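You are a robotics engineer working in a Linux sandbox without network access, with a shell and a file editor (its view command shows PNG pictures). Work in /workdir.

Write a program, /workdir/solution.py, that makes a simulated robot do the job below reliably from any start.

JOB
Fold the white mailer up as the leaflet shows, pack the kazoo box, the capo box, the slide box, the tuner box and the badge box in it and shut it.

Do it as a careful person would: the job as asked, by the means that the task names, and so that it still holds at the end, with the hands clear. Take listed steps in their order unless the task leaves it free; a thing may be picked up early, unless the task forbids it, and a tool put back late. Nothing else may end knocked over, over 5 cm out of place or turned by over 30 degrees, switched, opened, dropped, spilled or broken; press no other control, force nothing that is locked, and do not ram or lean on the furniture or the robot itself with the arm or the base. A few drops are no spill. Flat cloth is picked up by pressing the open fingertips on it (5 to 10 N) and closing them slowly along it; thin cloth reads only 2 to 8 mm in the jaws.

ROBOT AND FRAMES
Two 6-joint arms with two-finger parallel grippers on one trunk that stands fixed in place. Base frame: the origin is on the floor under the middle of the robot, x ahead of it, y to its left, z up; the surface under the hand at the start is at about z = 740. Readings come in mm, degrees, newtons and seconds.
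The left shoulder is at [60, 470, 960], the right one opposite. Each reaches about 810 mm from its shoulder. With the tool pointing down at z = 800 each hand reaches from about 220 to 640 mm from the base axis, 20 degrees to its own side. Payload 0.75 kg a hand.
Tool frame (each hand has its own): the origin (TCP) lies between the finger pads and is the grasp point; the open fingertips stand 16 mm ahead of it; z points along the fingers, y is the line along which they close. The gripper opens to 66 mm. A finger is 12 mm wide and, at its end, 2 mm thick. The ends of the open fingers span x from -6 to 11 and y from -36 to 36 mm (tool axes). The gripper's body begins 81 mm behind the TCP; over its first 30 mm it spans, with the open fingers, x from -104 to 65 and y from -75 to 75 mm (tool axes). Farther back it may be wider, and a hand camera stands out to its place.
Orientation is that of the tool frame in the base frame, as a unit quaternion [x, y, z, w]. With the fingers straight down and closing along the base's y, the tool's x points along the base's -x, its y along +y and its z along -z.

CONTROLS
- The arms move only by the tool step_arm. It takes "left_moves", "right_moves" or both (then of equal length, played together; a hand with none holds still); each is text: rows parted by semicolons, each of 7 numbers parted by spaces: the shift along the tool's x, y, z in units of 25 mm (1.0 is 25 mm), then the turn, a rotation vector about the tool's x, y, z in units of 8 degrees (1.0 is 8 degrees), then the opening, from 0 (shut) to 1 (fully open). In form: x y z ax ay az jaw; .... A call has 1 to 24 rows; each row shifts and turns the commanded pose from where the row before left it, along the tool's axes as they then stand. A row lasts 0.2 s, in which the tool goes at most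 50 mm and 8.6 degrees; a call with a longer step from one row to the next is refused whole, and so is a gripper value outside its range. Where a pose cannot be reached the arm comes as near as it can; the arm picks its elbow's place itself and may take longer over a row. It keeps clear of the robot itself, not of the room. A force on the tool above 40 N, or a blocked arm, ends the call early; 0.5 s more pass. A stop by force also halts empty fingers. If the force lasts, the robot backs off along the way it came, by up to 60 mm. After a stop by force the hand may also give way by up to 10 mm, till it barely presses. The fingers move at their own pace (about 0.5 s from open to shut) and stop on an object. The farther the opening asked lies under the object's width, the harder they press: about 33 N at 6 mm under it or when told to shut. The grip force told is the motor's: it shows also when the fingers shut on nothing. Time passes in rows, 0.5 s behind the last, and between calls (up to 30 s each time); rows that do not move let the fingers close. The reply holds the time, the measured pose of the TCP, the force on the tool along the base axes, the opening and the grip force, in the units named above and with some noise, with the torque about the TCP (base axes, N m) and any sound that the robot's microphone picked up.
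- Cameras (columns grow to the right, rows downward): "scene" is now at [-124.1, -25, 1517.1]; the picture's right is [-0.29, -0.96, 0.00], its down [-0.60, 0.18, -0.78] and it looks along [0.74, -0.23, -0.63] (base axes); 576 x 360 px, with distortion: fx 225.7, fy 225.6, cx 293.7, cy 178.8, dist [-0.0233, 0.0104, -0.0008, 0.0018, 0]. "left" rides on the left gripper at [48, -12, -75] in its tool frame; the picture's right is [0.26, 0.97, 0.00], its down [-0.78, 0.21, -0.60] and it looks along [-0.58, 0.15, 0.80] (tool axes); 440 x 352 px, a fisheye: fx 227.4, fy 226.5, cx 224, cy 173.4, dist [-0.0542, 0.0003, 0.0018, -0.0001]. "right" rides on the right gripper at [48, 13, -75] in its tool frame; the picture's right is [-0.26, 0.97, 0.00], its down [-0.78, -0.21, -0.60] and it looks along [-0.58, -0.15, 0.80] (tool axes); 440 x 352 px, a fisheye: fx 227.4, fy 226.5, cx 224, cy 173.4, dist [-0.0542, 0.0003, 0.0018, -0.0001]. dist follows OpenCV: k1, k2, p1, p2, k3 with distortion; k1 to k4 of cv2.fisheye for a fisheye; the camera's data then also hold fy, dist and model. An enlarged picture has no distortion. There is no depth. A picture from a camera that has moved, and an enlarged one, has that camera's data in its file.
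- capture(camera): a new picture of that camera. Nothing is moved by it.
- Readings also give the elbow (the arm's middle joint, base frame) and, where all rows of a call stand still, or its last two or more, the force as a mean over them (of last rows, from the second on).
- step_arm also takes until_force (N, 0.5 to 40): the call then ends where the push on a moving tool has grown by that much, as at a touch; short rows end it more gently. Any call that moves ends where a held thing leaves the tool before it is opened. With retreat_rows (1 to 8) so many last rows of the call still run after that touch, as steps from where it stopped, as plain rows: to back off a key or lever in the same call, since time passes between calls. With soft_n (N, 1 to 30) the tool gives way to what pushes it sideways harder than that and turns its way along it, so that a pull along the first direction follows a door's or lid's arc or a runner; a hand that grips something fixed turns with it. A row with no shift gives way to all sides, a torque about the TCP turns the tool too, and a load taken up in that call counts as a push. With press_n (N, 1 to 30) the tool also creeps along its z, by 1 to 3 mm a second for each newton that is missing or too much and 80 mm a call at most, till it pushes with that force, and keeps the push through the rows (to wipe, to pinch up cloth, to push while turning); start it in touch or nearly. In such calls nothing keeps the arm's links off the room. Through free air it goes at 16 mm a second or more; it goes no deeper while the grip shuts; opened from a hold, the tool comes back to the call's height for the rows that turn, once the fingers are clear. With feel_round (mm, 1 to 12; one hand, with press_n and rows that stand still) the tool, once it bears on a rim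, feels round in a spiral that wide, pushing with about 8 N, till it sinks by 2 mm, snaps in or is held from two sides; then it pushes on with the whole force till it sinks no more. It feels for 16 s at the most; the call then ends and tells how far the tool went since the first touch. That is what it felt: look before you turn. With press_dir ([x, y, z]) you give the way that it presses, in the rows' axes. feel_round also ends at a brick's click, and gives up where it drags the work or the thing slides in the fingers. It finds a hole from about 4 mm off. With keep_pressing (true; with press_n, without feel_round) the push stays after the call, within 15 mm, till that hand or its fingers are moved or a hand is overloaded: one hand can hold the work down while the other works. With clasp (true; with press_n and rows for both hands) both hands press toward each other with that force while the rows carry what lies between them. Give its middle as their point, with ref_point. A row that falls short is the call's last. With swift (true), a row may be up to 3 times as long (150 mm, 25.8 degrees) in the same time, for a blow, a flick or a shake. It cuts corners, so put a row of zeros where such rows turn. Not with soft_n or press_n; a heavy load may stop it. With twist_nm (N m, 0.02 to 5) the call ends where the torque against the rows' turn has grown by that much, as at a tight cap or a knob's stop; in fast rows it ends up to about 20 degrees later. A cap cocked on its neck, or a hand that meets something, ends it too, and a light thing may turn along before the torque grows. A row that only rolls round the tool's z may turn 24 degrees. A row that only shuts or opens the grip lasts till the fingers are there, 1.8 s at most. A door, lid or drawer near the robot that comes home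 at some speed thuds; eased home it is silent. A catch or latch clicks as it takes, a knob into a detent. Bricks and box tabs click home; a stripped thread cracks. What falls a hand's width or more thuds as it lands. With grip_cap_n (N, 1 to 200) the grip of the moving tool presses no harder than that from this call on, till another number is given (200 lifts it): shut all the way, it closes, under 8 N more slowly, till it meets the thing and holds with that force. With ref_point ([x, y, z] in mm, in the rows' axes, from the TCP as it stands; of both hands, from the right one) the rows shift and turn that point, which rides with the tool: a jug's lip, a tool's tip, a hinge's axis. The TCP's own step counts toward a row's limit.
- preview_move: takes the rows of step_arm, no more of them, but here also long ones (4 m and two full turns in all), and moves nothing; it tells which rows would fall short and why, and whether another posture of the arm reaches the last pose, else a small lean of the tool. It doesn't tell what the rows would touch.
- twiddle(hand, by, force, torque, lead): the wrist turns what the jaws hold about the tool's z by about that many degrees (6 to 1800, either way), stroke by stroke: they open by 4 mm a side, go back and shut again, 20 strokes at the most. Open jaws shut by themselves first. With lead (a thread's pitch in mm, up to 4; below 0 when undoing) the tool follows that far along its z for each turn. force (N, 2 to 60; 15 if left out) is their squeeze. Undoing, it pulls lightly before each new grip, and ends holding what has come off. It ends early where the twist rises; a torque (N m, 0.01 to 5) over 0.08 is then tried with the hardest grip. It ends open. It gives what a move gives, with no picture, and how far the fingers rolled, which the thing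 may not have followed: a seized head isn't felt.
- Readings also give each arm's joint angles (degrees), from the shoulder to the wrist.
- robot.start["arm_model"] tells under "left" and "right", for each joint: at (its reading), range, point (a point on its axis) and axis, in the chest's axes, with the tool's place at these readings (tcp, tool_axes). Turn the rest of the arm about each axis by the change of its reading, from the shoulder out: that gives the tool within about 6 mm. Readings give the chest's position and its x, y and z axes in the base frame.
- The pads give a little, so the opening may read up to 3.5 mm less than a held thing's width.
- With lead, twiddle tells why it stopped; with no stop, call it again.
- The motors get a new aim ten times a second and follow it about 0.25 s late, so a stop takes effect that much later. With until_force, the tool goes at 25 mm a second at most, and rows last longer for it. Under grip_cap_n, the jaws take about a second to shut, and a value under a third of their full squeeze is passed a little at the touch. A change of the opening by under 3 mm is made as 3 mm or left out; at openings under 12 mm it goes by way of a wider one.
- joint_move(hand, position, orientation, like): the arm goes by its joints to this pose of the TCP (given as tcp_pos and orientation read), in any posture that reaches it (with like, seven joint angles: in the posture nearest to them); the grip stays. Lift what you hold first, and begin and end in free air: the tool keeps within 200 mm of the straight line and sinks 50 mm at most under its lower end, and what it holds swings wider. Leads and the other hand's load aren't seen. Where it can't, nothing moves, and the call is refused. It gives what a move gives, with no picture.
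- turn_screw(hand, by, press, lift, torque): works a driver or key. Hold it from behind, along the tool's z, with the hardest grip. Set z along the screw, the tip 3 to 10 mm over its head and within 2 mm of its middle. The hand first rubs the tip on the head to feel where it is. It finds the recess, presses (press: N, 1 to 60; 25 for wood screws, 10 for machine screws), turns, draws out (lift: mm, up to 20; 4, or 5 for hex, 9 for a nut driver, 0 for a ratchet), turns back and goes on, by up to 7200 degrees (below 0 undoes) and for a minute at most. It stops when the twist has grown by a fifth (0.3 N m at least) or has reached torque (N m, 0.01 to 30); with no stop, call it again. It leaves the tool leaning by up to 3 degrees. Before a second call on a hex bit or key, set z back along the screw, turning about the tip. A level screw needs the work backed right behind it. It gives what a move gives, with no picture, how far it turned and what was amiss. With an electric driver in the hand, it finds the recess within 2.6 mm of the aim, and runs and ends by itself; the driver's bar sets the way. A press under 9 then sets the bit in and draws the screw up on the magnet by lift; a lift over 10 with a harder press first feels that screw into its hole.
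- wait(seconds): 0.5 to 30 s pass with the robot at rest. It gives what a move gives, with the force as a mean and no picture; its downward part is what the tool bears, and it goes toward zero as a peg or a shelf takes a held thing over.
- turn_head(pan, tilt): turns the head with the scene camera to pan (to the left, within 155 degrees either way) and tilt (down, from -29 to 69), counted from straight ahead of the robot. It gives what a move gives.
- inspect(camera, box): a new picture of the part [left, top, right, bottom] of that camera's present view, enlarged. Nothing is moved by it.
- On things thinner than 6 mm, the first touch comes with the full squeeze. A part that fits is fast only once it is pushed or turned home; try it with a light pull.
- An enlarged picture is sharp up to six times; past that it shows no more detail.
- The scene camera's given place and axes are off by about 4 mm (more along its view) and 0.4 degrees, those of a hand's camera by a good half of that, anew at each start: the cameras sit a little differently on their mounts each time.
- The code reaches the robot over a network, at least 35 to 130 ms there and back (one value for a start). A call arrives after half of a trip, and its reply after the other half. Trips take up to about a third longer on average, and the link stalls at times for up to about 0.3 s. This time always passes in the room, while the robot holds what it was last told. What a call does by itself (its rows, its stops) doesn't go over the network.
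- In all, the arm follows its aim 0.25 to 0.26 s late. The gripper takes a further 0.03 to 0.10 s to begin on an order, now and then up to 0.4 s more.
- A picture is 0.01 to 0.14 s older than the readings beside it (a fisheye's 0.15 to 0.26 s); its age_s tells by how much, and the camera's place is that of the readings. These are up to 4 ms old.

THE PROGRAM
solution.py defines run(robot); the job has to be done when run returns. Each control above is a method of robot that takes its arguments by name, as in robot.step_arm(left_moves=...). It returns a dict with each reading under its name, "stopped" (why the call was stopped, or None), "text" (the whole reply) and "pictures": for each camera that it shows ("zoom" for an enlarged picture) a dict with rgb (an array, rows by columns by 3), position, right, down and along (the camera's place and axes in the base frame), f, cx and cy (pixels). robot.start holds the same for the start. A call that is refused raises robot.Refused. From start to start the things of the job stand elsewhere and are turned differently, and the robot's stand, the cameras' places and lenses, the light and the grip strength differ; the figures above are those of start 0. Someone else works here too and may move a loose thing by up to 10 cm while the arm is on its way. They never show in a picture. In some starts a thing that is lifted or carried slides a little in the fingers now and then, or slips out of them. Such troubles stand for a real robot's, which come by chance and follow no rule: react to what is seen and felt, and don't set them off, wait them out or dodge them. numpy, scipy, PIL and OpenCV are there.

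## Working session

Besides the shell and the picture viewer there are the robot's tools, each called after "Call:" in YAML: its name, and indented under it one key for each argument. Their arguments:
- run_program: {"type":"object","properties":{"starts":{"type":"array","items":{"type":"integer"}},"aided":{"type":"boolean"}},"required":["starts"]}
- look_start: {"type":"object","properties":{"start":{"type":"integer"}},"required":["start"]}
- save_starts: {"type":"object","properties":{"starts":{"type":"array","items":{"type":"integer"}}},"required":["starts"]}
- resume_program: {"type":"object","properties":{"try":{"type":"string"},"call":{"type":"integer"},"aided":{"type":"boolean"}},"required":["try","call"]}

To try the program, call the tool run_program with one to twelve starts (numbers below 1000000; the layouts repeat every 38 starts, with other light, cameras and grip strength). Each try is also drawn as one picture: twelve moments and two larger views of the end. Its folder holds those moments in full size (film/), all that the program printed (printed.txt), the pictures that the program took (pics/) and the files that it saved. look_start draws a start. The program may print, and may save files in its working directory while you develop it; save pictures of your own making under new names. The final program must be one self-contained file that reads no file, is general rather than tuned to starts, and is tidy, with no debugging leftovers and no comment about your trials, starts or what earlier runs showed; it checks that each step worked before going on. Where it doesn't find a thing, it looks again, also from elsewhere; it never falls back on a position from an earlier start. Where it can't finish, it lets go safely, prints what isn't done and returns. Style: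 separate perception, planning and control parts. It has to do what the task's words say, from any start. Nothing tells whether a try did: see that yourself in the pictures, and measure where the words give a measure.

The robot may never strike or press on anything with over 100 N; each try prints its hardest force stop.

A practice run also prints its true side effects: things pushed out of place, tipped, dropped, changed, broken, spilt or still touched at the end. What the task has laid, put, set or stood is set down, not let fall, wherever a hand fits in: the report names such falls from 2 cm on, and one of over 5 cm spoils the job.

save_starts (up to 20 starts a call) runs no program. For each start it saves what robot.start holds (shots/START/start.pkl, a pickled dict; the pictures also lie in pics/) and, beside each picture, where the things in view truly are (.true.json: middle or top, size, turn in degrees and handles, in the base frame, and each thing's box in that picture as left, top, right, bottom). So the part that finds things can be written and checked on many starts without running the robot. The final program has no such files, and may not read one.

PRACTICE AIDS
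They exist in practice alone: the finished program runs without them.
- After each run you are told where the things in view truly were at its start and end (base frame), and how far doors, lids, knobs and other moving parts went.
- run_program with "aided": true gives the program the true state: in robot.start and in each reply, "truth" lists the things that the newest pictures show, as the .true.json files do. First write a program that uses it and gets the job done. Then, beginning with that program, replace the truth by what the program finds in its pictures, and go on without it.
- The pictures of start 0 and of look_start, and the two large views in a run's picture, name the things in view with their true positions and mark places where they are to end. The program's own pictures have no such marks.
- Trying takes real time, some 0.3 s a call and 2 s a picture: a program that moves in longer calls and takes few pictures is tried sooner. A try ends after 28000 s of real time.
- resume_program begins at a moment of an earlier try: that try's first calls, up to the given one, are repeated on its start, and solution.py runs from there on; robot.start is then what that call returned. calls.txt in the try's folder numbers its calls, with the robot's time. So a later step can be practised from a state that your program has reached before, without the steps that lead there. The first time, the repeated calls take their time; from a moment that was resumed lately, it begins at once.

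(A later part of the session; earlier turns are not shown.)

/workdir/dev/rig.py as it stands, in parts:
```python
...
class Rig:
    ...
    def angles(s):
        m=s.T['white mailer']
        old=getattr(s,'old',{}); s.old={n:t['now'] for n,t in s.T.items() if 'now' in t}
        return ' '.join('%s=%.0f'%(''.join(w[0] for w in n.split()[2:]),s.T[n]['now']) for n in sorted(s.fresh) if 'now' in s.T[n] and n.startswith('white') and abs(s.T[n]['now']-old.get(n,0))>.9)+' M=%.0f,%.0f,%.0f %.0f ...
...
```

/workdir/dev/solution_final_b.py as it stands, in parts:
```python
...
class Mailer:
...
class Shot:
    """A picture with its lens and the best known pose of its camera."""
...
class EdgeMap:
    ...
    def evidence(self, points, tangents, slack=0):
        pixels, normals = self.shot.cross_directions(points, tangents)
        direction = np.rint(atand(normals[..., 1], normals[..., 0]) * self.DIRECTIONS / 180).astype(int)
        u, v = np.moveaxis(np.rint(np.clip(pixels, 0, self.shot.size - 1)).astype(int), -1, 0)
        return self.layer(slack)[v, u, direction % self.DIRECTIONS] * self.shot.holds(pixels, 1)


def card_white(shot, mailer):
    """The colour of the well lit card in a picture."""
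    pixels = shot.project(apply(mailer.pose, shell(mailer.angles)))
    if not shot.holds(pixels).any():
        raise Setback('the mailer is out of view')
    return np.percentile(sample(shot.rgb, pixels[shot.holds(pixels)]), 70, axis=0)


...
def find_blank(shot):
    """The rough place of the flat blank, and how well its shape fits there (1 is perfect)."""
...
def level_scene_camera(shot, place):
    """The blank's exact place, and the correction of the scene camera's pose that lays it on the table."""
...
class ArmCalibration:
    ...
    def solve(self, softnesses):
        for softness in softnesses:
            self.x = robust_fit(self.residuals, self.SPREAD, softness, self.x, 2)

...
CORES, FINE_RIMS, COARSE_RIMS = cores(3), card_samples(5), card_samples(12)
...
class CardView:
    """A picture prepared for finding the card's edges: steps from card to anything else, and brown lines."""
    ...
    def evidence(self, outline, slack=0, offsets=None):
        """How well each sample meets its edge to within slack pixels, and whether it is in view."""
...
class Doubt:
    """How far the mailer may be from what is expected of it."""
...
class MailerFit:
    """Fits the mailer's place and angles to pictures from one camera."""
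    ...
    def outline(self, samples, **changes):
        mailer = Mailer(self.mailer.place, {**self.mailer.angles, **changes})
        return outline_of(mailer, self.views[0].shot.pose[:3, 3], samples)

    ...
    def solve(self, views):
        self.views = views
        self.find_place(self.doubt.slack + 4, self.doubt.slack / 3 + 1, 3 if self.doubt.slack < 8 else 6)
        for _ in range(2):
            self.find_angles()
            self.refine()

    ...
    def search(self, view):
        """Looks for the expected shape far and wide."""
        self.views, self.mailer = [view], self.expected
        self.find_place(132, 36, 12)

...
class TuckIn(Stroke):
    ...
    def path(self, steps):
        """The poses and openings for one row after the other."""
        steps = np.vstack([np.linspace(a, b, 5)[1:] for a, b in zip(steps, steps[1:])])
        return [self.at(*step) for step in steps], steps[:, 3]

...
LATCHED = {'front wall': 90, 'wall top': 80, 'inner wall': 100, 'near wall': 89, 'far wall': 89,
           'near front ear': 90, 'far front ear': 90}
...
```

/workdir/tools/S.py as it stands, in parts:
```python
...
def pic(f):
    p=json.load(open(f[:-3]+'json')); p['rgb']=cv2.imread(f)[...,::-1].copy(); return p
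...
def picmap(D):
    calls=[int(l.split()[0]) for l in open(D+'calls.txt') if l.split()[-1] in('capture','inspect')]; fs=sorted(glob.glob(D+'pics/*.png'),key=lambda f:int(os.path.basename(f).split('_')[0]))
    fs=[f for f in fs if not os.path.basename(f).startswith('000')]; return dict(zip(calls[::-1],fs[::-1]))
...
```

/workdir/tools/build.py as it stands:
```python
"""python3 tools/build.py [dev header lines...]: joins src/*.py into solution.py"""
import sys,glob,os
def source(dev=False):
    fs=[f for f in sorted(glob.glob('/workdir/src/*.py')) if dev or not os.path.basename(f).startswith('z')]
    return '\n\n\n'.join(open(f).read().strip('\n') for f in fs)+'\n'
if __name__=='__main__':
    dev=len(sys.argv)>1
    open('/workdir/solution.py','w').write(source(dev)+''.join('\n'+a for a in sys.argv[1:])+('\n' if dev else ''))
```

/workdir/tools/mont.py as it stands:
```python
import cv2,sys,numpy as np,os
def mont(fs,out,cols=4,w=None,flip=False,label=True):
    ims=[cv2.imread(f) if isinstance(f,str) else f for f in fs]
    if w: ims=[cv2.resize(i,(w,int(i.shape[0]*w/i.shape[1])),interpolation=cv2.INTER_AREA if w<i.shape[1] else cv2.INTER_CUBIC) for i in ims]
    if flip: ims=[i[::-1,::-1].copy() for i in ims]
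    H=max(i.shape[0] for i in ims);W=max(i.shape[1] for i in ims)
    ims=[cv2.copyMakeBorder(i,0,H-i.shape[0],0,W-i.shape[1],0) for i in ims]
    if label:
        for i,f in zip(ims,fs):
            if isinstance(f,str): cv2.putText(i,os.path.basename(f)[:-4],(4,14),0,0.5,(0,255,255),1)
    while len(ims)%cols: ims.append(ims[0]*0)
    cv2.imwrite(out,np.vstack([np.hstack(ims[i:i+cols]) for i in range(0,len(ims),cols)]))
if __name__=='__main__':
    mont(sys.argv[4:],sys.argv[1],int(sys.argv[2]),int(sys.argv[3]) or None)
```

```bash
cd /workdir/tools; export OMP_NUM_THREADS=1 PYTHONPATH=$PYTHONPATH:.; cat > w101.py <<'E'
from S import *
D='/workdir/runs/127_start101/pics/'
P=lambda k,n='zoom':pic(D+f'{k:03d}_{n}.png')
scene=Shot(P(11,'scene')); place,fit=find_blank(scene); place,corr,share=level_scene_camera(Shot(P(12)),place)
white=card_white(Shot(scene.picture,corr),Mailer(place)); print(place,share)
A={n:0. for n in HINGES}; A.update(LATCHED); A.update({'near back ear':78,'far back ear':78,'far wing':91,'near wing':80})
far=(np.array([[0,0,-5000.]]),np.array([1.]))
view=lambda k:CardView(Shot(P(k),corr),white,far)
m=Mailer(np.array([400,-150,180.]),A); f=MailerFit(m,Doubt(20,{'near wing':45}),LATCHED); f.search(view(1035)); m=f.mailer; print(m.place)
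for k in (1032,1035,1058,1064,1090,1106,1122,1137,1142):
    f=MailerFit(m,Doubt(12,{'near wing':45,'flap':0,'near back ear':70,'far back ear':70}),LATCHED); f.solve([view(k),view(k+1)]); m=f.mailer
    print(k,m.place,{n:round(m.angles[n],1) for n in ('near wing','far wing','flap','back wall','lid')})
    if k==1032:
        for a in range(66,104,3): print(a,'%.1f'%f.evidence(f.outline(COARSE_RIMS,**{'near wing':a}))[0].sum(),end=' | ')
        print()
m.angles['back wall']=30
for k in (1179,1383,1413,1843):
    f=MailerFit(m,Doubt(25,{'near wing':45,'flap':0,'back wall':0,'lid':0,'near back ear':70,'far back ear':70}),LATCHED)
    if k==1843: f.expected=Mailer(np.array([437,-90,173.]),m.angles); f.mailer=f.expected
    f.solve([view(k),view(k+1)]); m=f.mailer
    print(k,m.place,{n:round(m.angles[n],1) for n in ('near wing','far wing','flap','back wall','lid')})
E
python3 w101.py
```

```text
[ 349.  -207.9  168.3] 0.6611295681063123
[ 472.  -181.5  184. ]
1032 [ 471.7 -181.   184. ] {'near wing': np.float64(87.3), 'far wing': np.float64(91.5), 'flap': np.float64(-0.1), 'back wall': np.float64(-0.1), 'lid': np.float64(0.0)}
66 122.9 | 69 122.4 | 72 123.5 | 75 124.5 | 78 125.7 | 81 129.8 | 84 146.1 | 87 160.7 | 90 140.8 | 93 131.3 | 96 125.4 | 99 123.9 | 102 123.5 | 
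1035 [ 471.6 -181.4  184.2] {'near wing': np.float64(87.2), 'far wing': np.float64(91.8), 'flap': np.float64(0.1), 'back wall': np.float64(-0.2), 'lid': np.float64(0.0)}
1058 [ 470.9 -174.1  184.1] {'near wing': np.float64(87.2), 'far wing': np.float64(91.9), 'flap': np.float64(0.5), 'back wall': np.float64(-0.2), 'lid': np.float64(0.0)}
1064 [ 471.1 -174.2  184.1] {'near wing': np.float64(87.1), 'far wing': np.float64(92.0), 'flap': np.float64(0.5), 'back wall': np.float64(-0.3), 'lid': np.float64(0.1)}
1090 [ 470.6 -168.9  183.7] {'near wing': np.float64(87.0), 'far wing': np.float64(92.1), 'flap': np.float64(13.5), 'back wall': np.float64(-0.2), 'lid': np.float64(0.2)}
1106 [ 471.1 -156.5  183.7] {'near wing': np.float64(86.9), 'far wing': np.float64(92.2), 'flap': np.float64(26.8), 'back wall': np.float64(-0.3), 'lid': np.float64(0.2)}
1122 [ 470.9 -155.7  183.5] {'near wing': np.float64(86.8), 'far wing': np.float64(92.2), 'flap': np.float64(52.0), 'back wall': np.float64(-0.2), 'lid': np.float64(0.3)}
1137 [ 472.  -151.6  183.7] {'near wing': np.float64(86.6), 'far wing': np.float64(92.1), 'flap': np.float64(75.8), 'back wall': np.float64(-0.2), 'lid': np.float64(0.3)}
1142 [ 472.1 -152.   183.7] {'near wing': np.float64(86.9), 'far wing': np.float64(92.1), 'flap': np.float64(75.7), 'back wall': np.float64(-0.4), 'lid': np.float64(0.2)}
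1179 [ 477.8 -149.3  183.4] {'near wing': np.float64(87.1), 'far wing': np.float64(92.1), 'flap': np.float64(67.1), 'back wall': np.float64(29.6), 'lid': np.float64(-0.9)}
1383 [ 481.2 -147.9  183.5] {'near wing': np.float64(87.0), 'far wing': np.float64(92.0), 'flap': np.float64(67.3), 'back wall': np.float64(28.9), 'lid': np.float64(-1.4)}
1413 [ 490.1 -143.1  184.5] {'near wing': np.float64(85.6), 'far wing': np.float64(91.9), 'flap': np.float64(66.8), 'back wall': np.float64(42.6), 'lid': np.float64(18.7)}
1843 [ 424.5 -102.4  172.6] {'near wing': np.float64(75.7), 'far wing': np.float64(90.4), 'flap': np.float64(66.8), 'back wall': np.float64(42.3), 'lid': np.float64(20.1)}
```

```bash
cd /workdir; sed -n 1,75p src/c_mailer.py; python3 - <<'E'
import glob,re
for f in sorted(glob.glob('/workdir/runs/*/notes.txt'))[-60:]:
    L=open(f).read().split('\n'); out={}; cur=None
    for l in L:
        m=re.match(r'fold (near|far) wing',l)
        if m: cur=m.group(1)[0]; continue
        if not l.startswith(' '): cur=None
        if cur and l.startswith('  look'):
            m=re.search(cur+r'wg=(-?\d+)',l)
            if m: out.setdefault(cur,[]).append(m.group(1))
    if out and max(map(len,out.values()))<9: print(f.split('/')[3],{k:' '.join(v) for k,v in out.items()})
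E
```

```text
# ======================================================================================================
# Models: the mailer and the things to pack
# ======================================================================================================
# The mailer's frame lies under the middle of its base; y runs from the front wall to the lid, and the
# "near" side wall is at +x. Panels are described where they lie in the flat blank.

CARD = 3.0
SIDE_X, EAR_Y, WING_X = 106.5, 88.2, 102.3
FRONT_Y, TOP_Y, INNER_Y, BACK_Y, LID_Y, FLAP_Y = -91.7, -144.7, -151.5, 91.6, 144.6, 317.6
SIDE_LENGTH, WING_LENGTH, FLAP_LENGTH, ROLL_LENGTH = 52.3, 44.1, 46.0, 58.0
FRONT_HEIGHT, LID_TOP = 53.0, 56.0
SIDES = {'near': 1, 'far': -1}
TABS = 2


@dataclass
class Panel:
    parent: str
    hinge: tuple            # a point on the hinge
    outward: tuple          # from the parent into this panel
    outline: list


def mirrored(half):
    return half + [(-x, y) for x, y in half[::-1]]


def make_panels():
    panels = {
        'base': Panel('', (0, 0), (0, 0), mirrored([(SIDE_X, FRONT_Y), (SIDE_X, BACK_Y)])),
        'front wall': Panel('base', (0, FRONT_Y), (0, -1), mirrored([(SIDE_X, FRONT_Y), (SIDE_X, TOP_Y)])),
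        'wall top': Panel('front wall', (0, TOP_Y), (0, -1), mirrored([(102.8, TOP_Y), (102.8, INNER_Y)])),
        'inner wall': Panel('wall top', (0, INNER_Y), (0, -1), mirrored(
            [(102.6, INNER_Y), (99.7, -202.5), (76.2, -202.5), (73.3, -205.5), (43, -205.5), (40.3, -202.5)])),
        'back wall': Panel('base', (0, BACK_Y), (0, 1), mirrored([(106, BACK_Y), (106, LID_Y)])),
        'lid': Panel('back wall', (0, LID_Y), (0, 1), mirrored([(WING_X, LID_Y), (WING_X, FLAP_Y)])),
        'flap': Panel('lid', (0, FLAP_Y), (0, 1), mirrored([(96.6, FLAP_Y), (85, FLAP_Y + FLAP_LENGTH)]))}
    wall = [(SIDE_X, -EAR_Y), (SIDE_X + SIDE_LENGTH, -EAR_Y), (SIDE_X + SIDE_LENGTH, EAR_Y), (SIDE_X, EAR_Y)]
    ear = [(109.7, EAR_Y), (156.8, EAR_Y), (156.8, 128), (146.5, 147.8), (109.7, 147.8)]
    wing = [(WING_X, 151.5), (110, 153.5), (118, 159), (128, 169), (138, 184), (146.4, 201), (146.4, 294.5),
            (WING_X, 312.5)]
    for side, s in SIDES.items():
        panels[f'{side} wall'] = Panel('base', (s * SIDE_X, 0), (s, 0), [(s * x, y) for x, y in wall])
        panels[f'{side} wing'] = Panel('lid', (s * WING_X, 245), (s, 0), [(s * x, y) for x, y in wing])
        for end, e in (('front', -1), ('back', 1)):
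            panels[f'{side} {end} ear'] = Panel(f'{side} wall', (s * 133, e * EAR_Y), (0, e),
                                                [(s * x, e * y) for x, y in ear])
    return panels


PANELS = make_panels()
BLANK_OUTLINE = mirrored([
    (40.3, -202.5), (43, -205.5), (73.3, -205.5), (76.2, -202.5), (99.7, -202.5), (102.8, -146), (107, -146),
    (109.7, -147.8), (146.5, -147.8), (156.8, -128), (156.8, -88.7), (158.8, -88.7), (158.8, 88.7), (156.8, 88.7),
    (156.8, 128), (146.5, 147.8), (109.7, 147.8), (106, 145.5), (102.5, 145.5), (102.5, 151.5), (110, 153.5),
    (118, 159), (128, 169), (138, 184), (146, 201), (146, 294.5), (102.5, 312), (102.5, 318.5), (96.3, 319.5),
    (85, 363.5)])


def rim_samples(outline, step, shortest=12):
    """Points along the longer edges of a polygon in the plane z = 0, and the outward normals there."""
    corners = np.array(outline, float)
    sense = np.sign(cv2.contourArea(corners.astype(np.float32), oriented=True))
    points, normals = [], []
    for a, b in zip(corners, np.roll(corners, -1, 0)):
        length, along = norm(b - a), unit(b - a)
        if length >= shortest:
            for s in span(3, length - 3, step):
                points.append([*(a + along * s), 0])
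                normals.append([sense * along[1], -sense * along[0], 0])
    return np.array(points).reshape(-1, 3), np.array(normals).reshape(-1, 3)


def folded(name, angles):
    """Takes a panel's flat coordinates to the mailer's frame, with the hinges at the given angles."""
098_start18 {'f': '18 39 64 88', 'n': '18 44 64 90'}
098_start21 {'n': '17 42 67 91', 'f': '19 42 67 90'}
098_start24 {'n': '16 40 61 90', 'f': '19 43 67 90'}
098_start6 {'f': '16 31 56 87', 'n': '11 37 64 91'}
101_start1 {'f': '12 36 65 90', 'n': '19 42 69 92'}
101_start4 {'n': '9 36 61 90', 'f': '17 41 64 86'}
101_start5 {'n': '18 45 86', 'f': '18 39 62 91'}
101_start8 {'n': '18 44 89', 'f': '17 40 65 87'}
101_start9 {'n': '18 42 64 86', 'f': '18 38 66 92'}
103_start10 {'n': '18 35 63 96', 'f': '17 34 61 90'}
103_start12 {'n': '18 41 66 91', 'f': '18 37 64 91'}
103_start13 {'n': '17 42 64 90', 'f': '18 40 63 92'}
103_start14 {'f': '18 39 64 85 94', 'n': '3 17 43 62 87'}
103_start15 {'n': '18 43 68 90', 'f': '18 40 64 84 92'}
103_start7 {'f': '17 42 68 84 91', 'n': '19 49 90'}
106_start16 {'n': '19 46 88', 'f': '17 38 62 89'}
106_start17 {'n': '18 42 63 90', 'f': '17 35 60 90'}
106_start19 {'f': '19 44 70 88', 'n': '18 43 65 89'}
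106_start20 {'n': '18 43 66 91', 'f': '18 38 64 90'}
106_start22 {'f': '18 42 67 89', 'n': '18 42 64 87'}
106_start23 {'n': '19 42 66 91', 'f': '17 39 65 88'}
107_start25 {'f': '17 36 63 92', 'n': '18 43 94'}
107_start26 {'f': '18 40 64 90', 'n': '19 42 66 91'}
107_start27 {'f': '19 40 66 90', 'n': '18 43 64 87'}
107_start28 {'f': '17 39 64 97', 'n': '19 43 65 91'}
107_start29 {'f': '18 41 67 89', 'n': '20 41 65 91'}
107_start30 {'f': '8 33 59 97', 'n': '17 32 58 67 87'}
108_start69 {'n': '5 19 44 85 94', 'f': '19 38 66 87'}
108_start70 {'f': '20 41 63 88', 'n': '17 39 65 87'}
108_start71 {'n': '16 41 63 98', 'f': '17 43 69 91'}
108_start72 {'f': '19 35 59 88', 'n': '15 39 62 89'}
108_start73 {'n': '15 42 66 90', 'f': '17 38 66 92'}
108_start74 {'f': '19 38 59 88', 'n': '19 47 86 92'}
108_start75 {'f': '16 37 63 90', 'n': '16 41 66 92'}
115_start81 {'n': '18 39 60 92', 'f': '18 40 66 87'}
115_start97 {'n': '4 6 21 44 68 90', 'f': '4 19 35 61 90'}
116_start97 {'n': '18 42 61'}
124_start76 {'f': '14 36 66 90', 'n': '16 40 63 91'}
124_start77 {'n': '17 34 62 92', 'f': '17 37 64 86'}
124_start82 {'f': '18 36 63 90', 'n': '18 42 67 91'}
124_start97 {'n': '17 42 67 90', 'f': '13 32 58 88'}
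125_start97 {'f': '16'}
```

```bash
cd /workdir; sed -n 150,183p src/z_dev.py; grep -n "^def " src/zz_exp.py; grep -n "^def adopt" -A32 src/zz_exp.py; grep -n "^def trace" -A22 src/zz_exp.py; cd tools; python3 - <<'E'
from S import *
D='/workdir/runs/127_start101/'; m=picmap(D)
print({k:os.path.basename(v) for k,v in m.items() if 1335<k<1385})
print(''.join(l.strip()+' | ' for l in open(D+'calls.txt') if 1335<int(l.split()[0])<1385))
E
```

```text
_take = Job.take_step
def dev_take(w, steps):
    state = {k: v for k, v in w.__dict__.items() if k not in ('rig', 'room', 'planner', 'survey', 'scene')}
    if not os.path.exists('fixed.pkl'): pickle.dump((w.survey, w.scene), open('fixed.pkl', 'wb'))
    with open('ck.pkl', 'ab') as f: pickle.dump((DEV['n'], state, w.rig.arms, w.rig.clicks, {k: DEV.get(k) for k in ('truth', 'when', 'offset', 'first')}), f)
    if DEV['stop'] and steps[0] == DEV['stop']: raise GiveUp('dev stop')
    try: _take(w, steps)
    except Setback as e: note('SETBACK', e); raise
Job.take_step = dev_take
def unpickle_all(path):
    out = []
    with open(path, 'rb') as f:
        while f.peek(1): out.append(pickle.load(f))
    return out
def resumed(*pairs):
    def prepare(w):
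        when = lambda folder, call: [float(l.split()[1]) for l in open(f'/workdir/runs/{folder}/calls.txt') if l.split()[0] == str(call)][0]
        folder, call = min(zip(pairs[::2], pairs[1::2]), key=lambda p: abs(when(*p) - w.rig.reply['t'])); note('resumed', folder, call)
        n, state, arms, clicks, dev = [c for c in unpickle_all(f'/workdir/runs/{folder}/ck.pkl') if c[0] == call][-1]
        w.__dict__.update(state); w.rig.arms = arms; w.rig.clicks = clicks; DEV.update(dev); DEV['n'] = n
        w.survey, w.scene = pickle.load(open(f'/workdir/runs/{folder}/fixed.pkl', 'rb'))
    Job.prepare = prepare; Job.draw_back = lambda w: None
_run = run
def run(robot):
    picklable(); t = time.process_time()
    try: _run(robot)
    except Exception: say(traceback.format_exc()[-900:])
    note('end', DEV['n'], 'cpu %.0f' % (time.process_time() - t))
_rub = Folding.rub_down
def dev_rub(w, s, lean, table):
    z = lambda: s.pad_heights(w.rig.pose(RIGHT), w.rig.opening(RIGHT))[1] - table
    a, d = z(), w.rig.opening(RIGHT); r = _rub(w, s, lean, table); note('  rub %.1f z %.1f -> %.1f d %.1f -> %.1f' % (lean - r, a, z(), d, w.rig.opening(RIGHT)), s.variant); return r
Folding.rub_down = dev_rub
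1:def trace(method, hinge, rows=24, truth=()):
19:def only(rounds):
21:def film(method, names, skip=0, rows=24):
40:def spoil_closing():
48:def watch(method, hinge, names, at=(0, -90, 30), rows=24, hands=(RIGHT,), top=62):
68:def watch_turn():
81:def watch_box():
96:def tell(w, label):
100:def press_test(*depths, y=-58):
112:def tell_end():
118:def adopt(folder, call):
127:def peek(folder, call, hinge):
136:def lift_trials(settings, top=11):
162:def peek_lift(folder, call, hinge, cap=7.5):
172:def hold_trials(settings, top=6.1):
202:def flats_only():
213:def lift_trace(rows=2):
118:def adopt(folder, call):
119-    """go on from a try without checkpoints, with what another try of the same start had learnt"""
120-    def prepare(w):
121-        n, state, arms, clicks, dev = [c for c in unpickle_all(f'/workdir/runs/{folder}/ck.pkl') if c[0] == call][-1]
122-        w.__dict__.update(state); w.rig.arms = arms; w.rig.clicks = clicks; DEV.update(dev); DEV['n'] = 0; DEV['when'] = {k: -5 for k in DEV['when']}
123-        w.survey, w.scene = pickle.load(open(f'/workdir/runs/{folder}/fixed.pkl', 'rb')); w.room = Room(w.survey)
124-        for h in SIDE: w.rig.anchor(h)
125-        w.park(LEFT, RIGHT); w.rig.call('capture', camera='scene'); m, _, _ = true_mailer(w, 0); m.place = place_of(DEV['offset'] @ m.pose); w.mailer = m; w.look()
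126-    Job.prepare = prepare; Job.draw_back = lambda w: None
127-def peek(folder, call, hinge):
128-    def carry_out(w):
129-        n, state, arms, clicks, dev = [c for c in unpickle_all(f'/workdir/runs/{folder}/ck.pkl') if c[0] == call][-1]
130-        w.__dict__.update(state); w.rig.arms = arms; DEV.update(dev); DEV['n'] = 0; DEV['when'] = {k: -5 for k in DEV['when']}
131-        w.survey, w.scene = pickle.load(open(f'/workdir/runs/{folder}/fixed.pkl', 'rb')); r = w.rig.reply
132-        w.rig.call('capture', camera='scene'); w.zoom([w.rig.pose(RIGHT)[:3, 3]], 0); w.rig.call('capture', camera='right')
133-        m, tilt, stale = true_mailer(w, 0); F = DEV['offset'] @ m.pose @ hinge_frame(hinge); P = inverse(F) @ w.rig.pose(RIGHT); d = w.rig.opening(RIGHT)
134-        say('lean %.1f' % atand(-P[0, 2], -P[2, 2]), 'roll %.1f' % atand(-P[1, 2], -P[2, 2]), [apply(P, fingertip(s, d)) for s in (1, -1)], d, r['right_finger_force'], F[:3, :3].T @ r['right_contact_force'], m.place, tilt, m.angles[hinge], w.rig.joints(RIGHT))
135-    Job.carry_out = carry_out; Job.let_go = lambda w: None
136-def lift_trials(settings, top=11):
137-    todo = list(settings)
138-    def fold(w, name):
139-        if not todo: raise GiveUp('trials over')
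140-        s = dict(dict(sq=7.5, off=0, fast=1, force=28, under=12, side=7), **todo.pop(0))
141-        rig, crease = w.rig, CREASES[name]
142-        def state():
143-            n = DEV['n']; rig.call('capture', camera='right'); T = DEV['truth']; m = T['white mailer']; r = rig.reply
144-            P = inverse(w.mailer.pose @ hinge_frame(name)) @ rig.pose(RIGHT); d = rig.opening(RIGHT); t = sorted([apply(P, fingertip(k, d))[[0, 2]] for k in (1, -1)], key=lambda p: -p[0])
145-            return T[truth_name(name)]['now'] if DEV['when'][truth_name(name)] > n else np.nan, t, d, r
146-        stroke = w.bound(Straddle(crease, 0)); a0 = DEV['truth'][truth_name(name)]['now']
147-        stroke.path = [p for p in stroke.path if p[0] <= top]
148-        press = w.land(stroke, s['force']); lean0 = stroke.path[0][0] - 1.5
149-        if s['off']: rig.follow(RIGHT, [stroke.on_outer_finger(lean0 + s['off'])])
150-        path = np.array(stroke.path)[s['fast'] - 1::s['fast']]
1:def trace(method, hinge, rows=24, truth=()):
2-    """log the right hand's state after every step_arm inside a method"""
3-    f = getattr(Job, method)
4-    def g(w, *a, **k):
5-        call = Rig.call; Rig.ROWS_PER_CALL = rows
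6-        def c(rig, name, **kw):
7-            r = call(rig, name, **kw)
8-            if name == 'step_arm':
9-                F = w.mailer.pose @ hinge_frame(hinge or a[0]); P = inverse(F) @ rig.pose(RIGHT); d = rig.opening(RIGHT)
10-                t = sorted([apply(P, fingertip(s, d))[[0, 2]] for s in (1, -1)], key=lambda p: -p[0]); x = ''
11-                if truth and t[0][1] < 45:
12-                    call(rig, 'capture', camera='right'); T = DEV['truth']; x = ' '.join('%.0f' % T[truth_name(n)]['now'] for n in truth) + ' tilt %.0f' % T['white mailer']['tilt']
13-                if t[0][1] < 45: note('    %d lean %.1f in %s out %s d %.1f g %.0f F %s %s' % (DEV['n'], atand(-P[0, 2], -P[2, 2]), t[0], t[1], d, r['right_finger_force'], np.round(F[:3, :3].T @ r['right_contact_force']), x))
14-            return r
15-        Rig.call = c
16-        try: return f(w, *a, **k)
17-        finally: Rig.call = call; Rig.ROWS_PER_CALL = 24
18-    setattr(Job, method, g)
19-def only(rounds):
20-    Job.MOST_ROUNDS = rounds
21-def film(method, names, skip=0, rows=24):
22-    """a scene zoom and the true angles after every longer step_arm inside a method"""
23-    f = getattr(Job, method)
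{1375: '1446_zoom.png', 1374: '1445_zoom.png', 1371: '1442_zoom.png', 1370: '1441_zoom.png', 1363: '1434_zoom.png', 1362: '1433_zoom.png', 1347: '1418_zoom.png', 1346: '1417_zoom.png', 1343: '1414_zoom.png', 1342: '1413_zoom.png'}
1336 2287.3 s step_arm | 1337 2288.1 s joint_move | 1338 2289.5 s step_arm | 1339 2292.1 s step_arm | 1340 2297.2 s step_arm | 1341 2300.5 s step_arm | 1342 2300.6 s inspect | 1343 2300.7 s inspect | 1344 2309.3 s step_arm | 1345 2312.8 s step_arm | 1346 2312.8 s inspect | 1347 2313.0 s inspect | 1348 2316.1 s step_arm | 1349 2316.9 s step_arm | 1350 2317.7 s step_arm | 1351 2319.2 s step_arm | 1352 2323.1 s step_arm | 1353 2326.9 s step_arm | 1354 2327.7 s step_arm | 1355 2330.8 s step_arm | 1356 2331.6 s step_arm | 1357 2333.6 s step_arm | 1358 2334.4 s step_arm | 1359 2337.1 s step_arm | 1360 2339.9 s step_arm | 1361 2340.8 s step_arm | 1362 2341.0 s inspect | 1363 2341.1 s inspect | 1364 2346.2 s step_arm | 1365 2348.9 s step_arm | 1366 2350.3 s step_arm | 1367 2353.1 s step_arm | 1368 2358.2 s step_arm | 1369 2361.0 s step_arm | 1370 2361.1 s inspect | 1371 2361.2 s inspect | 1372 2368.0 s step_arm | 1373 2371.5 s step_arm | 1374 2371.6 s inspect | 1375 2371.7 s inspect | 1376 2374.7 s step_arm | 1377 2375.5 s step_arm | 1378 2376.4 s step_arm | 1379 2377.8 s step_arm | 1380 2381.7 s step_arm | 1381 2385.1 s step_arm | 1382 2388.1 s step_arm | 1383 2388.9 s step_arm | 1384 2391.0 s step_arm | 
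```

```bash
cd /workdir/tools; python3 - <<'E'
import cv2,numpy as np
D='/workdir/runs/127_start101/pics/'
ims=[]
for k in (1433,1434,1460,1461):
    im=cv2.resize(cv2.imread(D+f'{k}_zoom.png'),(704,440),interpolation=cv2.INTER_CUBIC); cv2.putText(im,str(k),(5,20),0,.6,(0,255,255),2); ims.append(im)
cv2.imwrite('/workdir/view/a.png',np.vstack([np.hstack(ims[i:i+2]) for i in (0,2)]))
E
cd ..; awk '$1>1305 && $1<1338' runs/127_start101/calls.txt | tr '\n' '|'; python3 tools/build.py "DEV['stop']='near wall'"
```

```text
1306 2236.7 s step_arm|1307 2237.5 s step_arm|1308 2239.4 s step_arm|1309 2240.6 s step_arm|1310 2242.6 s step_arm|1311 2248.1 s step_arm|1312 2249.5 s step_arm|1313 2249.6 s inspect|1314 2249.7 s inspect|1315 2250.2 s inspect|1316 2250.5 s inspect|1317 2250.9 s inspect|1318 2251.5 s inspect|1319 2252.0 s inspect|1320 2257.6 s step_arm|1321 2261.1 s step_arm|1322 2261.2 s inspect|1323 2261.3 s inspect|1324 2264.3 s step_arm|1325 2265.1 s step_arm|1326 2265.9 s step_arm|1327 2267.4 s step_arm|1328 2271.2 s step_arm|1329 2272.0 s step_arm|1330 2277.5 s step_arm|1331 2279.1 s step_arm|1332 2280.0 s step_arm|1333 2283.1 s step_arm|1334 2283.9 s step_arm|1335 2286.1 s step_arm|1336 2287.3 s step_arm|1337 2288.1 s joint_move|
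```

View /workdir/view/a.png

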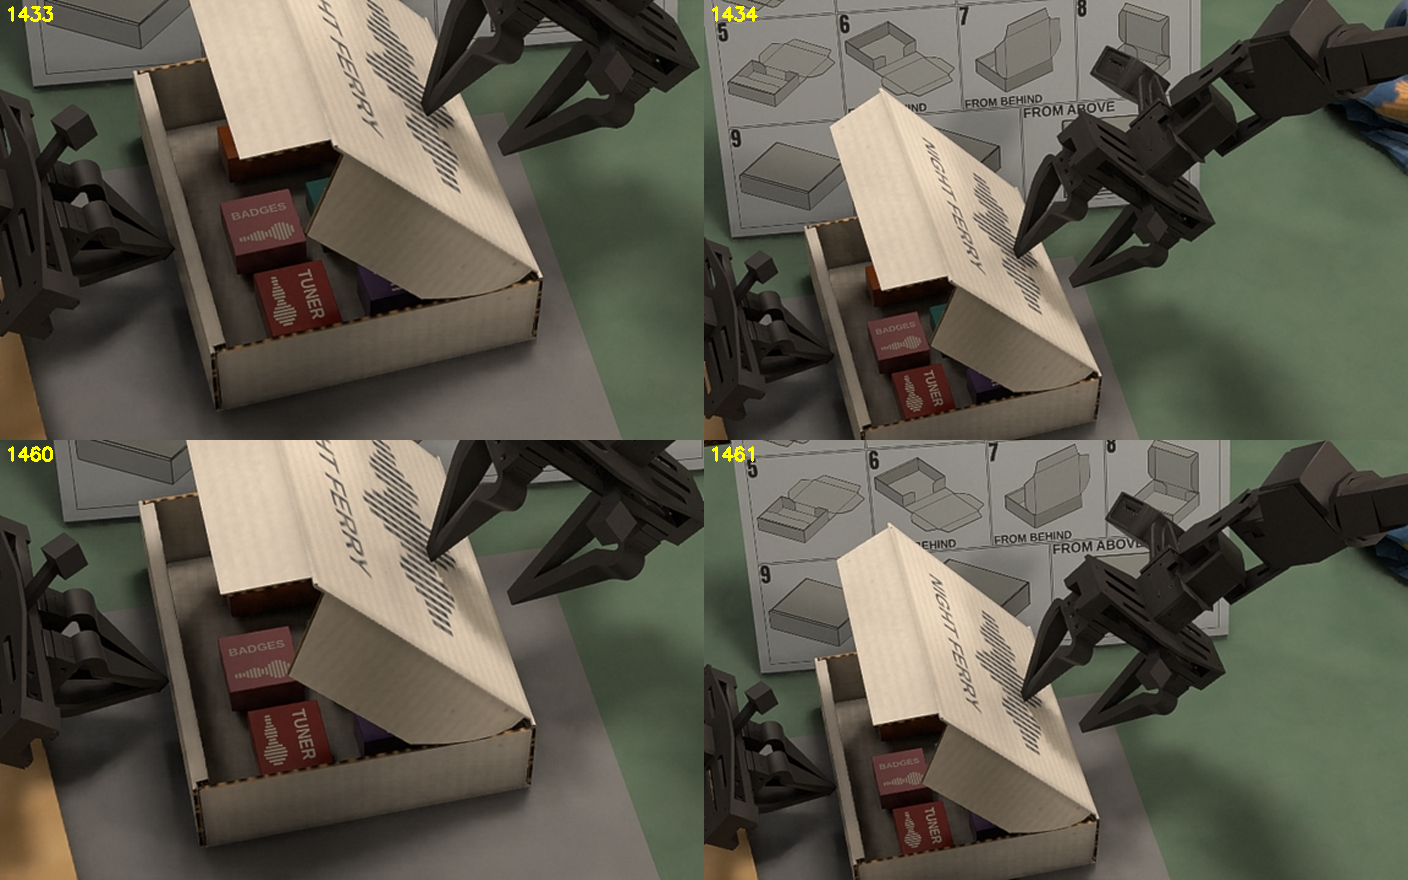

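```bash
cd /workdir; for g in "11[34]" "12[67]" "10[1-8]"; do echo "== $g: $(ls -d runs/${g}_* | wc -l) runs"; cat runs/${g}_*/printed.txt | grep -i "setback" | sed -E 's/stands at -?[0-6] degrees.*/flat miss/; s/stands at [0-9]+ degrees.*/other miss/; s/the (kazoo|capo|slide|tuner|badge) box/BOX/; s/row [0-9]+ //; s/at 4[0-9] N.*//' | sort | uniq -c | sort -rn | head -20; done; diff <(sed -n '/    def fold(self/,/# ---- ears/p' dev/solution_final_a.py) <(sed -n '/    def fold(self/,/# ---- ears/p' dev/solution_final_b.py) | head -80
```

```text
== 11[34]: 13 runs
     10 Setback: the near wing flat miss
      3 Setback: the far wing flat miss
      2 Setback: BOX has been moved.
      2 Setback: BOX did not slide.
      1 Setback: the near wall flat miss
      1 Setback: the far wall other miss
      1 Setback: BOX is not held.
== 12[67]: 24 runs
     11 Setback: the near wing flat miss
      9 Setback: the lid has not come over.
      9 Setback: stopped in (right hand): the force on the tool passed its limit 
      7 Setback: BOX has been moved.
      6 Setback: the near wall flat miss
      6 Setback: BOX is not held.
      5 Setback: the far wing flat miss
      4 Setback: the far wall flat miss
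      3 Setback: the front wall other miss
      2 Setback: the flap flat miss
      2 Setback: the far wall other miss
      1 Setback: the near wall other miss
      1 Setback: the fingers did not get down beside BOX.
      1 Setback: stopped in (left hand): the force on the tool passed its limit 
      1 Setback: BOX does not lie in its slot.
== 10[1-8]: 34 runs
     10 Setback: the front wall other miss
      6 Setback: the far wing flat miss
      6 Setback: BOX is not held.
      5 Setback: BOX has been moved.
      4 Setback: the near wing flat miss
      4 Setback: stopped in (right hand): the force on the tool passed its limit 
      3 Setback: the flap flat miss
      3 Setback: the far wall other miss
      2 Setback: the near wall other miss
      2 Setback: out of reach.
      2 Setback: BOX is out of reach.
      2 Setback: BOX does not stay where it was seen.
      1 Setback: the near front ear flat miss
7d6
<         path = stroke.clear_path()
9,10c8,9
<             rig.bear(RIGHT, press, stroke.pad(FULL_OPENING - 5), (7 if stroke.flat else 5) * stroke.inward())
<             rig.grip(RIGHT, 45, crease.squeeze, rows=3 if crease.squeeze > 8 else 7)
---
>             self.catch_edge(stroke, press, crease.squeeze)
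>         path = stroke.clear_path()
42,43d40
<         if stroke.flat:
<             stroke.start_at(self.level(stroke))
45a43,54
>     def catch_edge(self, stroke, press, squeeze):
>         """Closes the outer finger on the panel's edge.
> 
>         It can reach a flat panel only while it is off the table, but holds its edge only from right down on it.
>         """
>         rig, levelled = self.rig, self.level(stroke) if stroke.flat else None
>         rig.bear(RIGHT, press, stroke.pad(FULL_OPENING - 5), (7 if stroke.flat else 5) * stroke.inward())
>         rig.grip(RIGHT, 45, GENTLE_SQUEEZE, rows=7)
>         if stroke.flat:
>             stroke.start_at(self.rub_down(stroke, *levelled))
>         rig.grip(RIGHT, 45, squeeze, rows=2)
> 
47,48c56,60
<         """Rocks the hand on its outer finger till the inner one bears and the outer one begins to rise."""
<         pads, heights = stroke.pad(FULL_OPENING) * [[1, 1, 1], [1, -1, 1]], []
---
>         """Rocks the hand on its outer finger till the inner one bears and the outer one begins to rise.
> 
>         Returns the lean reached, and the height at which the outer finger stood on the table.
>         """
>         heights = []
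51,52c63,64
<             inner, outer = apply(self.rig.pose(RIGHT), pads)[:, 2]
<             if len(heights) > 1 and outer > np.median(heights[-3:]) + 0.25 and inner - outer < CARD + 1.5:
---
>             inner, outer = stroke.pad_heights(self.rig.pose(RIGHT), FULL_OPENING)
>             if len(heights) > 1 and outer > np.median(heights[-3:]) + 0.35 and inner - outer < CARD + 1.5:
54a67,76
>         return lean, np.median(heights[-3:])
> 
>     def rub_down(self, stroke, lean, table):
>         """Slides the outer finger down the lightly held edge to the table. Returns the lean reached."""
>         rig = self.rig
>         for _ in range(2):
>             if stroke.pad_heights(rig.pose(RIGHT), rig.opening(RIGHT))[1] < table + 0.3:
>                 break
>             lean -= 0.5
>             rig.follow(RIGHT, [stroke.at(lean, stroke.path[0][1])], 45, grip_cap_n=3)
```

```bash
cd /workdir; sed -n 136,231p src/zz_exp.py; cat tools/rub.py; cd tools; python3 rub.py 124_start97 2>&1 | head -30
```

```text
def lift_trials(settings, top=11):
    todo = list(settings)
    def fold(w, name):
        if not todo: raise GiveUp('trials over')
        s = dict(dict(sq=7.5, off=0, fast=1, force=28, under=12, side=7), **todo.pop(0))
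        rig, crease = w.rig, CREASES[name]
        def state():
            n = DEV['n']; rig.call('capture', camera='right'); T = DEV['truth']; m = T['white mailer']; r = rig.reply
            P = inverse(w.mailer.pose @ hinge_frame(name)) @ rig.pose(RIGHT); d = rig.opening(RIGHT); t = sorted([apply(P, fingertip(k, d))[[0, 2]] for k in (1, -1)], key=lambda p: -p[0])
            return T[truth_name(name)]['now'] if DEV['when'][truth_name(name)] > n else np.nan, t, d, r
        stroke = w.bound(Straddle(crease, 0)); a0 = DEV['truth'][truth_name(name)]['now']
        stroke.path = [p for p in stroke.path if p[0] <= top]
        press = w.land(stroke, s['force']); lean0 = stroke.path[0][0] - 1.5
        if s['off']: rig.follow(RIGHT, [stroke.on_outer_finger(lean0 + s['off'])])
        path = np.array(stroke.path)[s['fast'] - 1::s['fast']]
        rig.bear(RIGHT, press, stroke.pad(FULL_OPENING - 5), s['side'] * stroke.inward())
        rig.grip(RIGHT, 45, s['sq'], rows=3 if s['sq'] > 8 else 7)
        r = rig.reply; P = inverse(w.mailer.pose @ hinge_frame(name)) @ rig.pose(RIGHT); d0 = rig.opening(RIGHT); t0 = sorted([apply(P, fingertip(k, d0))[[0, 2]] for k in (1, -1)], key=lambda p: -p[0])
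        rig.follow(RIGHT, [stroke.at(*step) for step in path], path[:, 1] - s['under'], grip_cap_n=s['sq'])
        a, t, d, r1 = state()
        note('TRIAL', name, ' '.join('%s=%s' % kv for kv in s.items()), '| a0 %.1f lv %.1f in %.1f,%.1f out %.1f,%.1f d %.1f g %.1f Fz %.0f' % (a0, lean0, *t0[0], *t0[1], d0, r['right_finger_force'], r['right_contact_force'][2]),
             '| a %.1f slip %.1f in %.1f,%.1f out %.1f,%.1f d %.1f g %.1f Fz %.0f' % (a, t[1][1] - t0[1][1] - crease.length * sind(a - a0), *t[0], *t[1], d, r1['right_finger_force'], r1['right_contact_force'][2]))
        rig.bear(RIGHT, 0.5 * press, stroke.pad(FULL_OPENING)); rig.follow(RIGHT, [stroke.at(path[-1][0], k) for k in (60, 63, 66, 66)], [60, 63, 66, 66]); rig.bear(RIGHT, 0)
        rig.line(RIGHT, stroke.at(5, z=6, back=2), stroke.at(5, z=100, back=4), opening=FULL_OPENING)
        w.expect(); w.look_well()
    Job.fold = fold
def peek_lift(folder, call, hinge, cap=7.5):
    peek(folder, call, hinge); first = Job.carry_out
    def carry_out(w):
        first(w); rig = w.rig; m, _, _ = true_mailer(w, 0); F = DEV['offset'] @ m.pose @ hinge_frame(hinge); P = inverse(F) @ rig.pose(RIGHT); d = rig.opening(RIGHT)
        s = 1 if apply(P, fingertip(1, d))[0] > 0 else -1; turn = P[:3, :3].T @ Y
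        for i in range(8):
            r = rig.call('step_arm', right_moves='0 0 0 %f %f %f %f' % (*turn * 3 * (i > 0) / 8, 42 / 66), ref_point=list(fingertip(s, d)), grip_cap_n=cap); rig.call('capture', camera='right')
            P = inverse(F) @ rig.pose(RIGHT); e = rig.opening(RIGHT)
            say(s, 'lean %.1f' % atand(-P[0, 2], -P[2, 2]), [apply(P, fingertip(k, e)) for k in (s, -s)], e, r['right_finger_force'], F[:3, :3].T @ r['right_contact_force'], DEV['truth'][truth_name(hinge)]['now'])
    Job.carry_out = carry_out
def hold_trials(settings, top=6.1):
    todo = list(settings)
    def fold(w, name):
        if not todo: raise GiveUp('trials over')
        s = dict(dict(sign=1, roll=0, off=0, yaw=0, force=24, rub=0), **todo.pop(0))
        rig, crease = w.rig, CREASES[name]
        def tips():
            P = inverse(w.mailer.pose @ hinge_frame(name)) @ rig.pose(RIGHT); d = rig.opening(RIGHT)
            return sorted([apply(P, fingertip(k, d))[[0, 2]] for k in (1, -1)], key=lambda p: -p[0]), d
        stroke = w.bound(Straddle(crease, 0)); chosen = stroke.variant; stroke.variant = s['sign'], s['roll']; a0 = DEV['truth'][truth_name(name)]['now']
        stroke.hinge = stroke.hinge @ frame(spin(2, s['yaw']), np.zeros(3))
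        stroke.path = [p for p in stroke.path if p[0] <= top]
        press = w.land(stroke, s['force']); lean0 = stroke.path[0][0] - 1.5
        if s['off']: rig.follow(RIGHT, [stroke.at(lean0 + s['off'])])
        path = np.array(stroke.path)
        rig.bear(RIGHT, press, stroke.pad(FULL_OPENING - 5), 7 * stroke.inward())
        rig.grip(RIGHT, 45, 7.5, rows=7); r = rig.reply; t0, d0 = tips(); tr = t0
        if s['rub']:
            low = lean0 + s['off'] - s['rub']; rig.follow(RIGHT, [stroke.at(low, path[0][1])] * 2, 45, grip_cap_n=3); tr, _ = tips()
            path = np.vstack([[(a, path[0][1]) for a in np.arange(low, path[0][0] - .5, 1.5)], path])
        rig.follow(RIGHT, [stroke.at(*step) for step in path], 45, grip_cap_n=13); t1, d1 = tips()
        rig.call('capture', camera='right'); a = DEV['truth'][truth_name(name)]['now']; gs = [rig.reply['right_finger_force']]
        for cap in (8, 3.5):
            if a < a0 + 3 or rig.opening(RIGHT) < d1 - 1.5: break
            rig.grip(RIGHT, 45, cap, rows=2); gs.append(rig.reply['right_finger_force'])
        note('TRIAL', chosen, ' '.join('%s=%s' % kv for kv in s.items()), '| a0 %.1f lv %.1f in %.1f,%.1f out %.1f,%.1f d %.1f g %.1f Fz %.0f | a %.1f d %.1f->%.1f' % (a0, lean0, *t0[0], *t0[1], d0, r['right_finger_force'], r['right_contact_force'][2], a, d1, rig.opening(RIGHT)), 'rubbed %.1f,%.1f %.1f,%.1f' % (*tr[0], *tr[1]), gs[-1])
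        rig.bear(RIGHT, 0.5 * press, stroke.pad(FULL_OPENING)); rig.follow(RIGHT, [stroke.at(path[-1][0], k) for k in (60, 63, 66, 66)], [60, 63, 66, 66], grip_cap_n=30); rig.bear(RIGHT, 0)
        rig.line(RIGHT, stroke.at(5, z=6, back=2), stroke.at(5, z=100, back=4), opening=FULL_OPENING)
        w.expect(); w.look_well()
    Job.fold = fold
def flats_only():
    """one stroke on each of the five flat panels"""
    done = set(); fold = Job.fold; order = ['far wing', 'near wing', 'flap', 'near wall', 'far wall']
    def g(w, name):
        try: fold(w, name)
        finally:
            if w.mailer.angles[name] > 7: done.add(name)
    Job.fold = g
    def steps(w):
        return [n for n in ['near wall', 'far wall', 'far wing', 'near wing', 'flap'] if n not in done]
    Job.open_steps = steps
def lift_trace(rows=2):
    f = Job.catch_edge; fold = Job.fold; S = {}
    def show(rig, w, call):
        F = w.mailer.pose @ hinge_frame(S['name']); P = inverse(F) @ rig.pose(RIGHT); d = rig.opening(RIGHT); r = rig.reply
        t = sorted([apply(P, fingertip(s, d)) for s in (1, -1)], key=lambda p: -p[0]); call(rig, 'capture', camera='right'); T = DEV['truth']; m = T['white mailer']
        note('    %d lean %.1f roll %.1f yaw %.1f in %s out %s d %.1f g %.1f F %s' % (DEV['n'], atand(-P[0, 2], -P[2, 2]), atand(-P[1, 2], -P[2, 2]), wrap(atand(P[1, 1], P[0, 1]), 180), t[0], t[1], d, r['right_finger_force'], np.round(F[:3, :3].T @ r['right_contact_force'])),
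             'a', T[truth_name(S['name'])]['now'], 'lid', T[truth_name('lid')]['now'], m['centre'])
    def g(w, *a):
        f(w, *a); call = S['call'] = Rig.call; Rig.ROWS_PER_CALL = rows; show(w.rig, w, call); n = [0]
        def c(rig, name, **kw):
            r = call(rig, name, **kw); n[0] += 1
            if name == 'step_arm' and n[0] <= 14 // rows: show(rig, w, call)
            return r
        Rig.call = c
    def h(w, name):
        S['name'] = name; call = Rig.call
        try: fold(w, name)
        finally: Rig.call = call; Rig.ROWS_PER_CALL = 24
    Job.catch_edge = g; Job.fold = h
import glob,re,sys
for f in sorted(sum([glob.glob(f'/workdir/runs/{r}*/notes.txt') for r in sys.argv[1:]],[])):
    L=open(f).read().split('\n'); print(f.split('/')[-2])
    for i,l in enumerate(L):
        if not l.startswith('fold '): continue
        j=i+1
        while j<len(L) and L[j].startswith(' '): j+=1
        b=L[i:j]; lv=[k for k,x in enumerate(b) if 'level' in x]
        if lv: print('  ',l[5:].split(' t=')[0],'|',' '.join(x.strip().replace('touch ','') for x in b[lv[0]-1:] if x[2]!=' ' and 'hand' not in x)[:150])
124_start97
   far wall @110 | rise -0.7 push 24 reads 29 in 3 level -2.0 rub 2.0 z 0.9 -> 0.4 d 61.2 -> 46.6 (1, 0) look 140 (360,-342,154.3)
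   far wall @145 | rise -0.5 push 25 reads 26 in 3 level -2.0 rub 2.0 z 1.0 -> 0.5 d 62.9 -> 52.0 (1, 0) look 175 (346,-336,154.6)
   far wall @180 | rise -0.6 push 29 reads 27 in 3 level -2.0 rub 0.5 z 0.7 -> 0.0 d 61.5 -> 58.8 (1, 0) look 206 (333,-331,153.9) fw=10
   near wall @303 | rise -0.7 push 20 reads 30 in 3 level -2.0
   near wall @332 | rise -0.8 push 20 reads 34 in 2 level -2.0 rub 1.0 z 0.7 -> -0.1 d 58.5 -> 58.5 (1, 0) look 360 (430,-305,179.4) nw=2 unclear look 364 (430,-305,179.2
   near wall @365 | rise -0.7 push 24 reads 32 in 3 level -1.5 rub 1.0 z 1.2 -> -0.1 d 59.5 -> 59.5 (1, 0) look 393 (434,-305,179.3) nw=10
   near wing @598 | rise -0.6 push 25 reads 28 in 3 level -2.5 rub 0.5 z 0.9 -> -0.0 d 53.4 -> 53.4 (1, 0) look 624 (414,-234,185.3)
   near wing @625 | rise -0.5 push 20 reads 26 in 2 level -1.5 rub 1.0 z 0.7 -> 0.2 d 57.5 -> 57.5 (1, 0) look 650 (415,-234,185.2) nwg=17
   far wing @713 | rise -0.7 push 29 reads 29 in 3 level -2.5 rub 0.5 z 0.4 -> 0.2 d 57.5 -> 52.4 (-1, 8) look 739 (386,-329,188.9)
   far wing @744 | rise -0.8 push 24 reads 27 in 3 level -1.5 rub 1.0 z 0.7 -> 0.3 d 59.2 -> 59.2 (-1, 8) look 772 (381,-329,189.0)
   far wing @790 | rise -0.8 push 26 reads 27 in 3 level -1.5 rub 2.0 z 0.7 -> 0.3 d 57.8 -> 50.7 (-1, 8) look 822 (353,-331,195.7) fwg=13
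   flap @872 | rise -0.6 push 29 reads 26 in 3 level -2.0 rub 1.0 z 0.6 -> 0.2 d 57.5 -> 56.8 (1, 0) look 899 (334,-319,193.4) fl=9
   flap @900 | rise -0.6 push 28 reads 26 in 3 level -2.0 rub 1.0 z 0.9 -> 0.1 d 55.8 -> 55.1 (1, 0)
```

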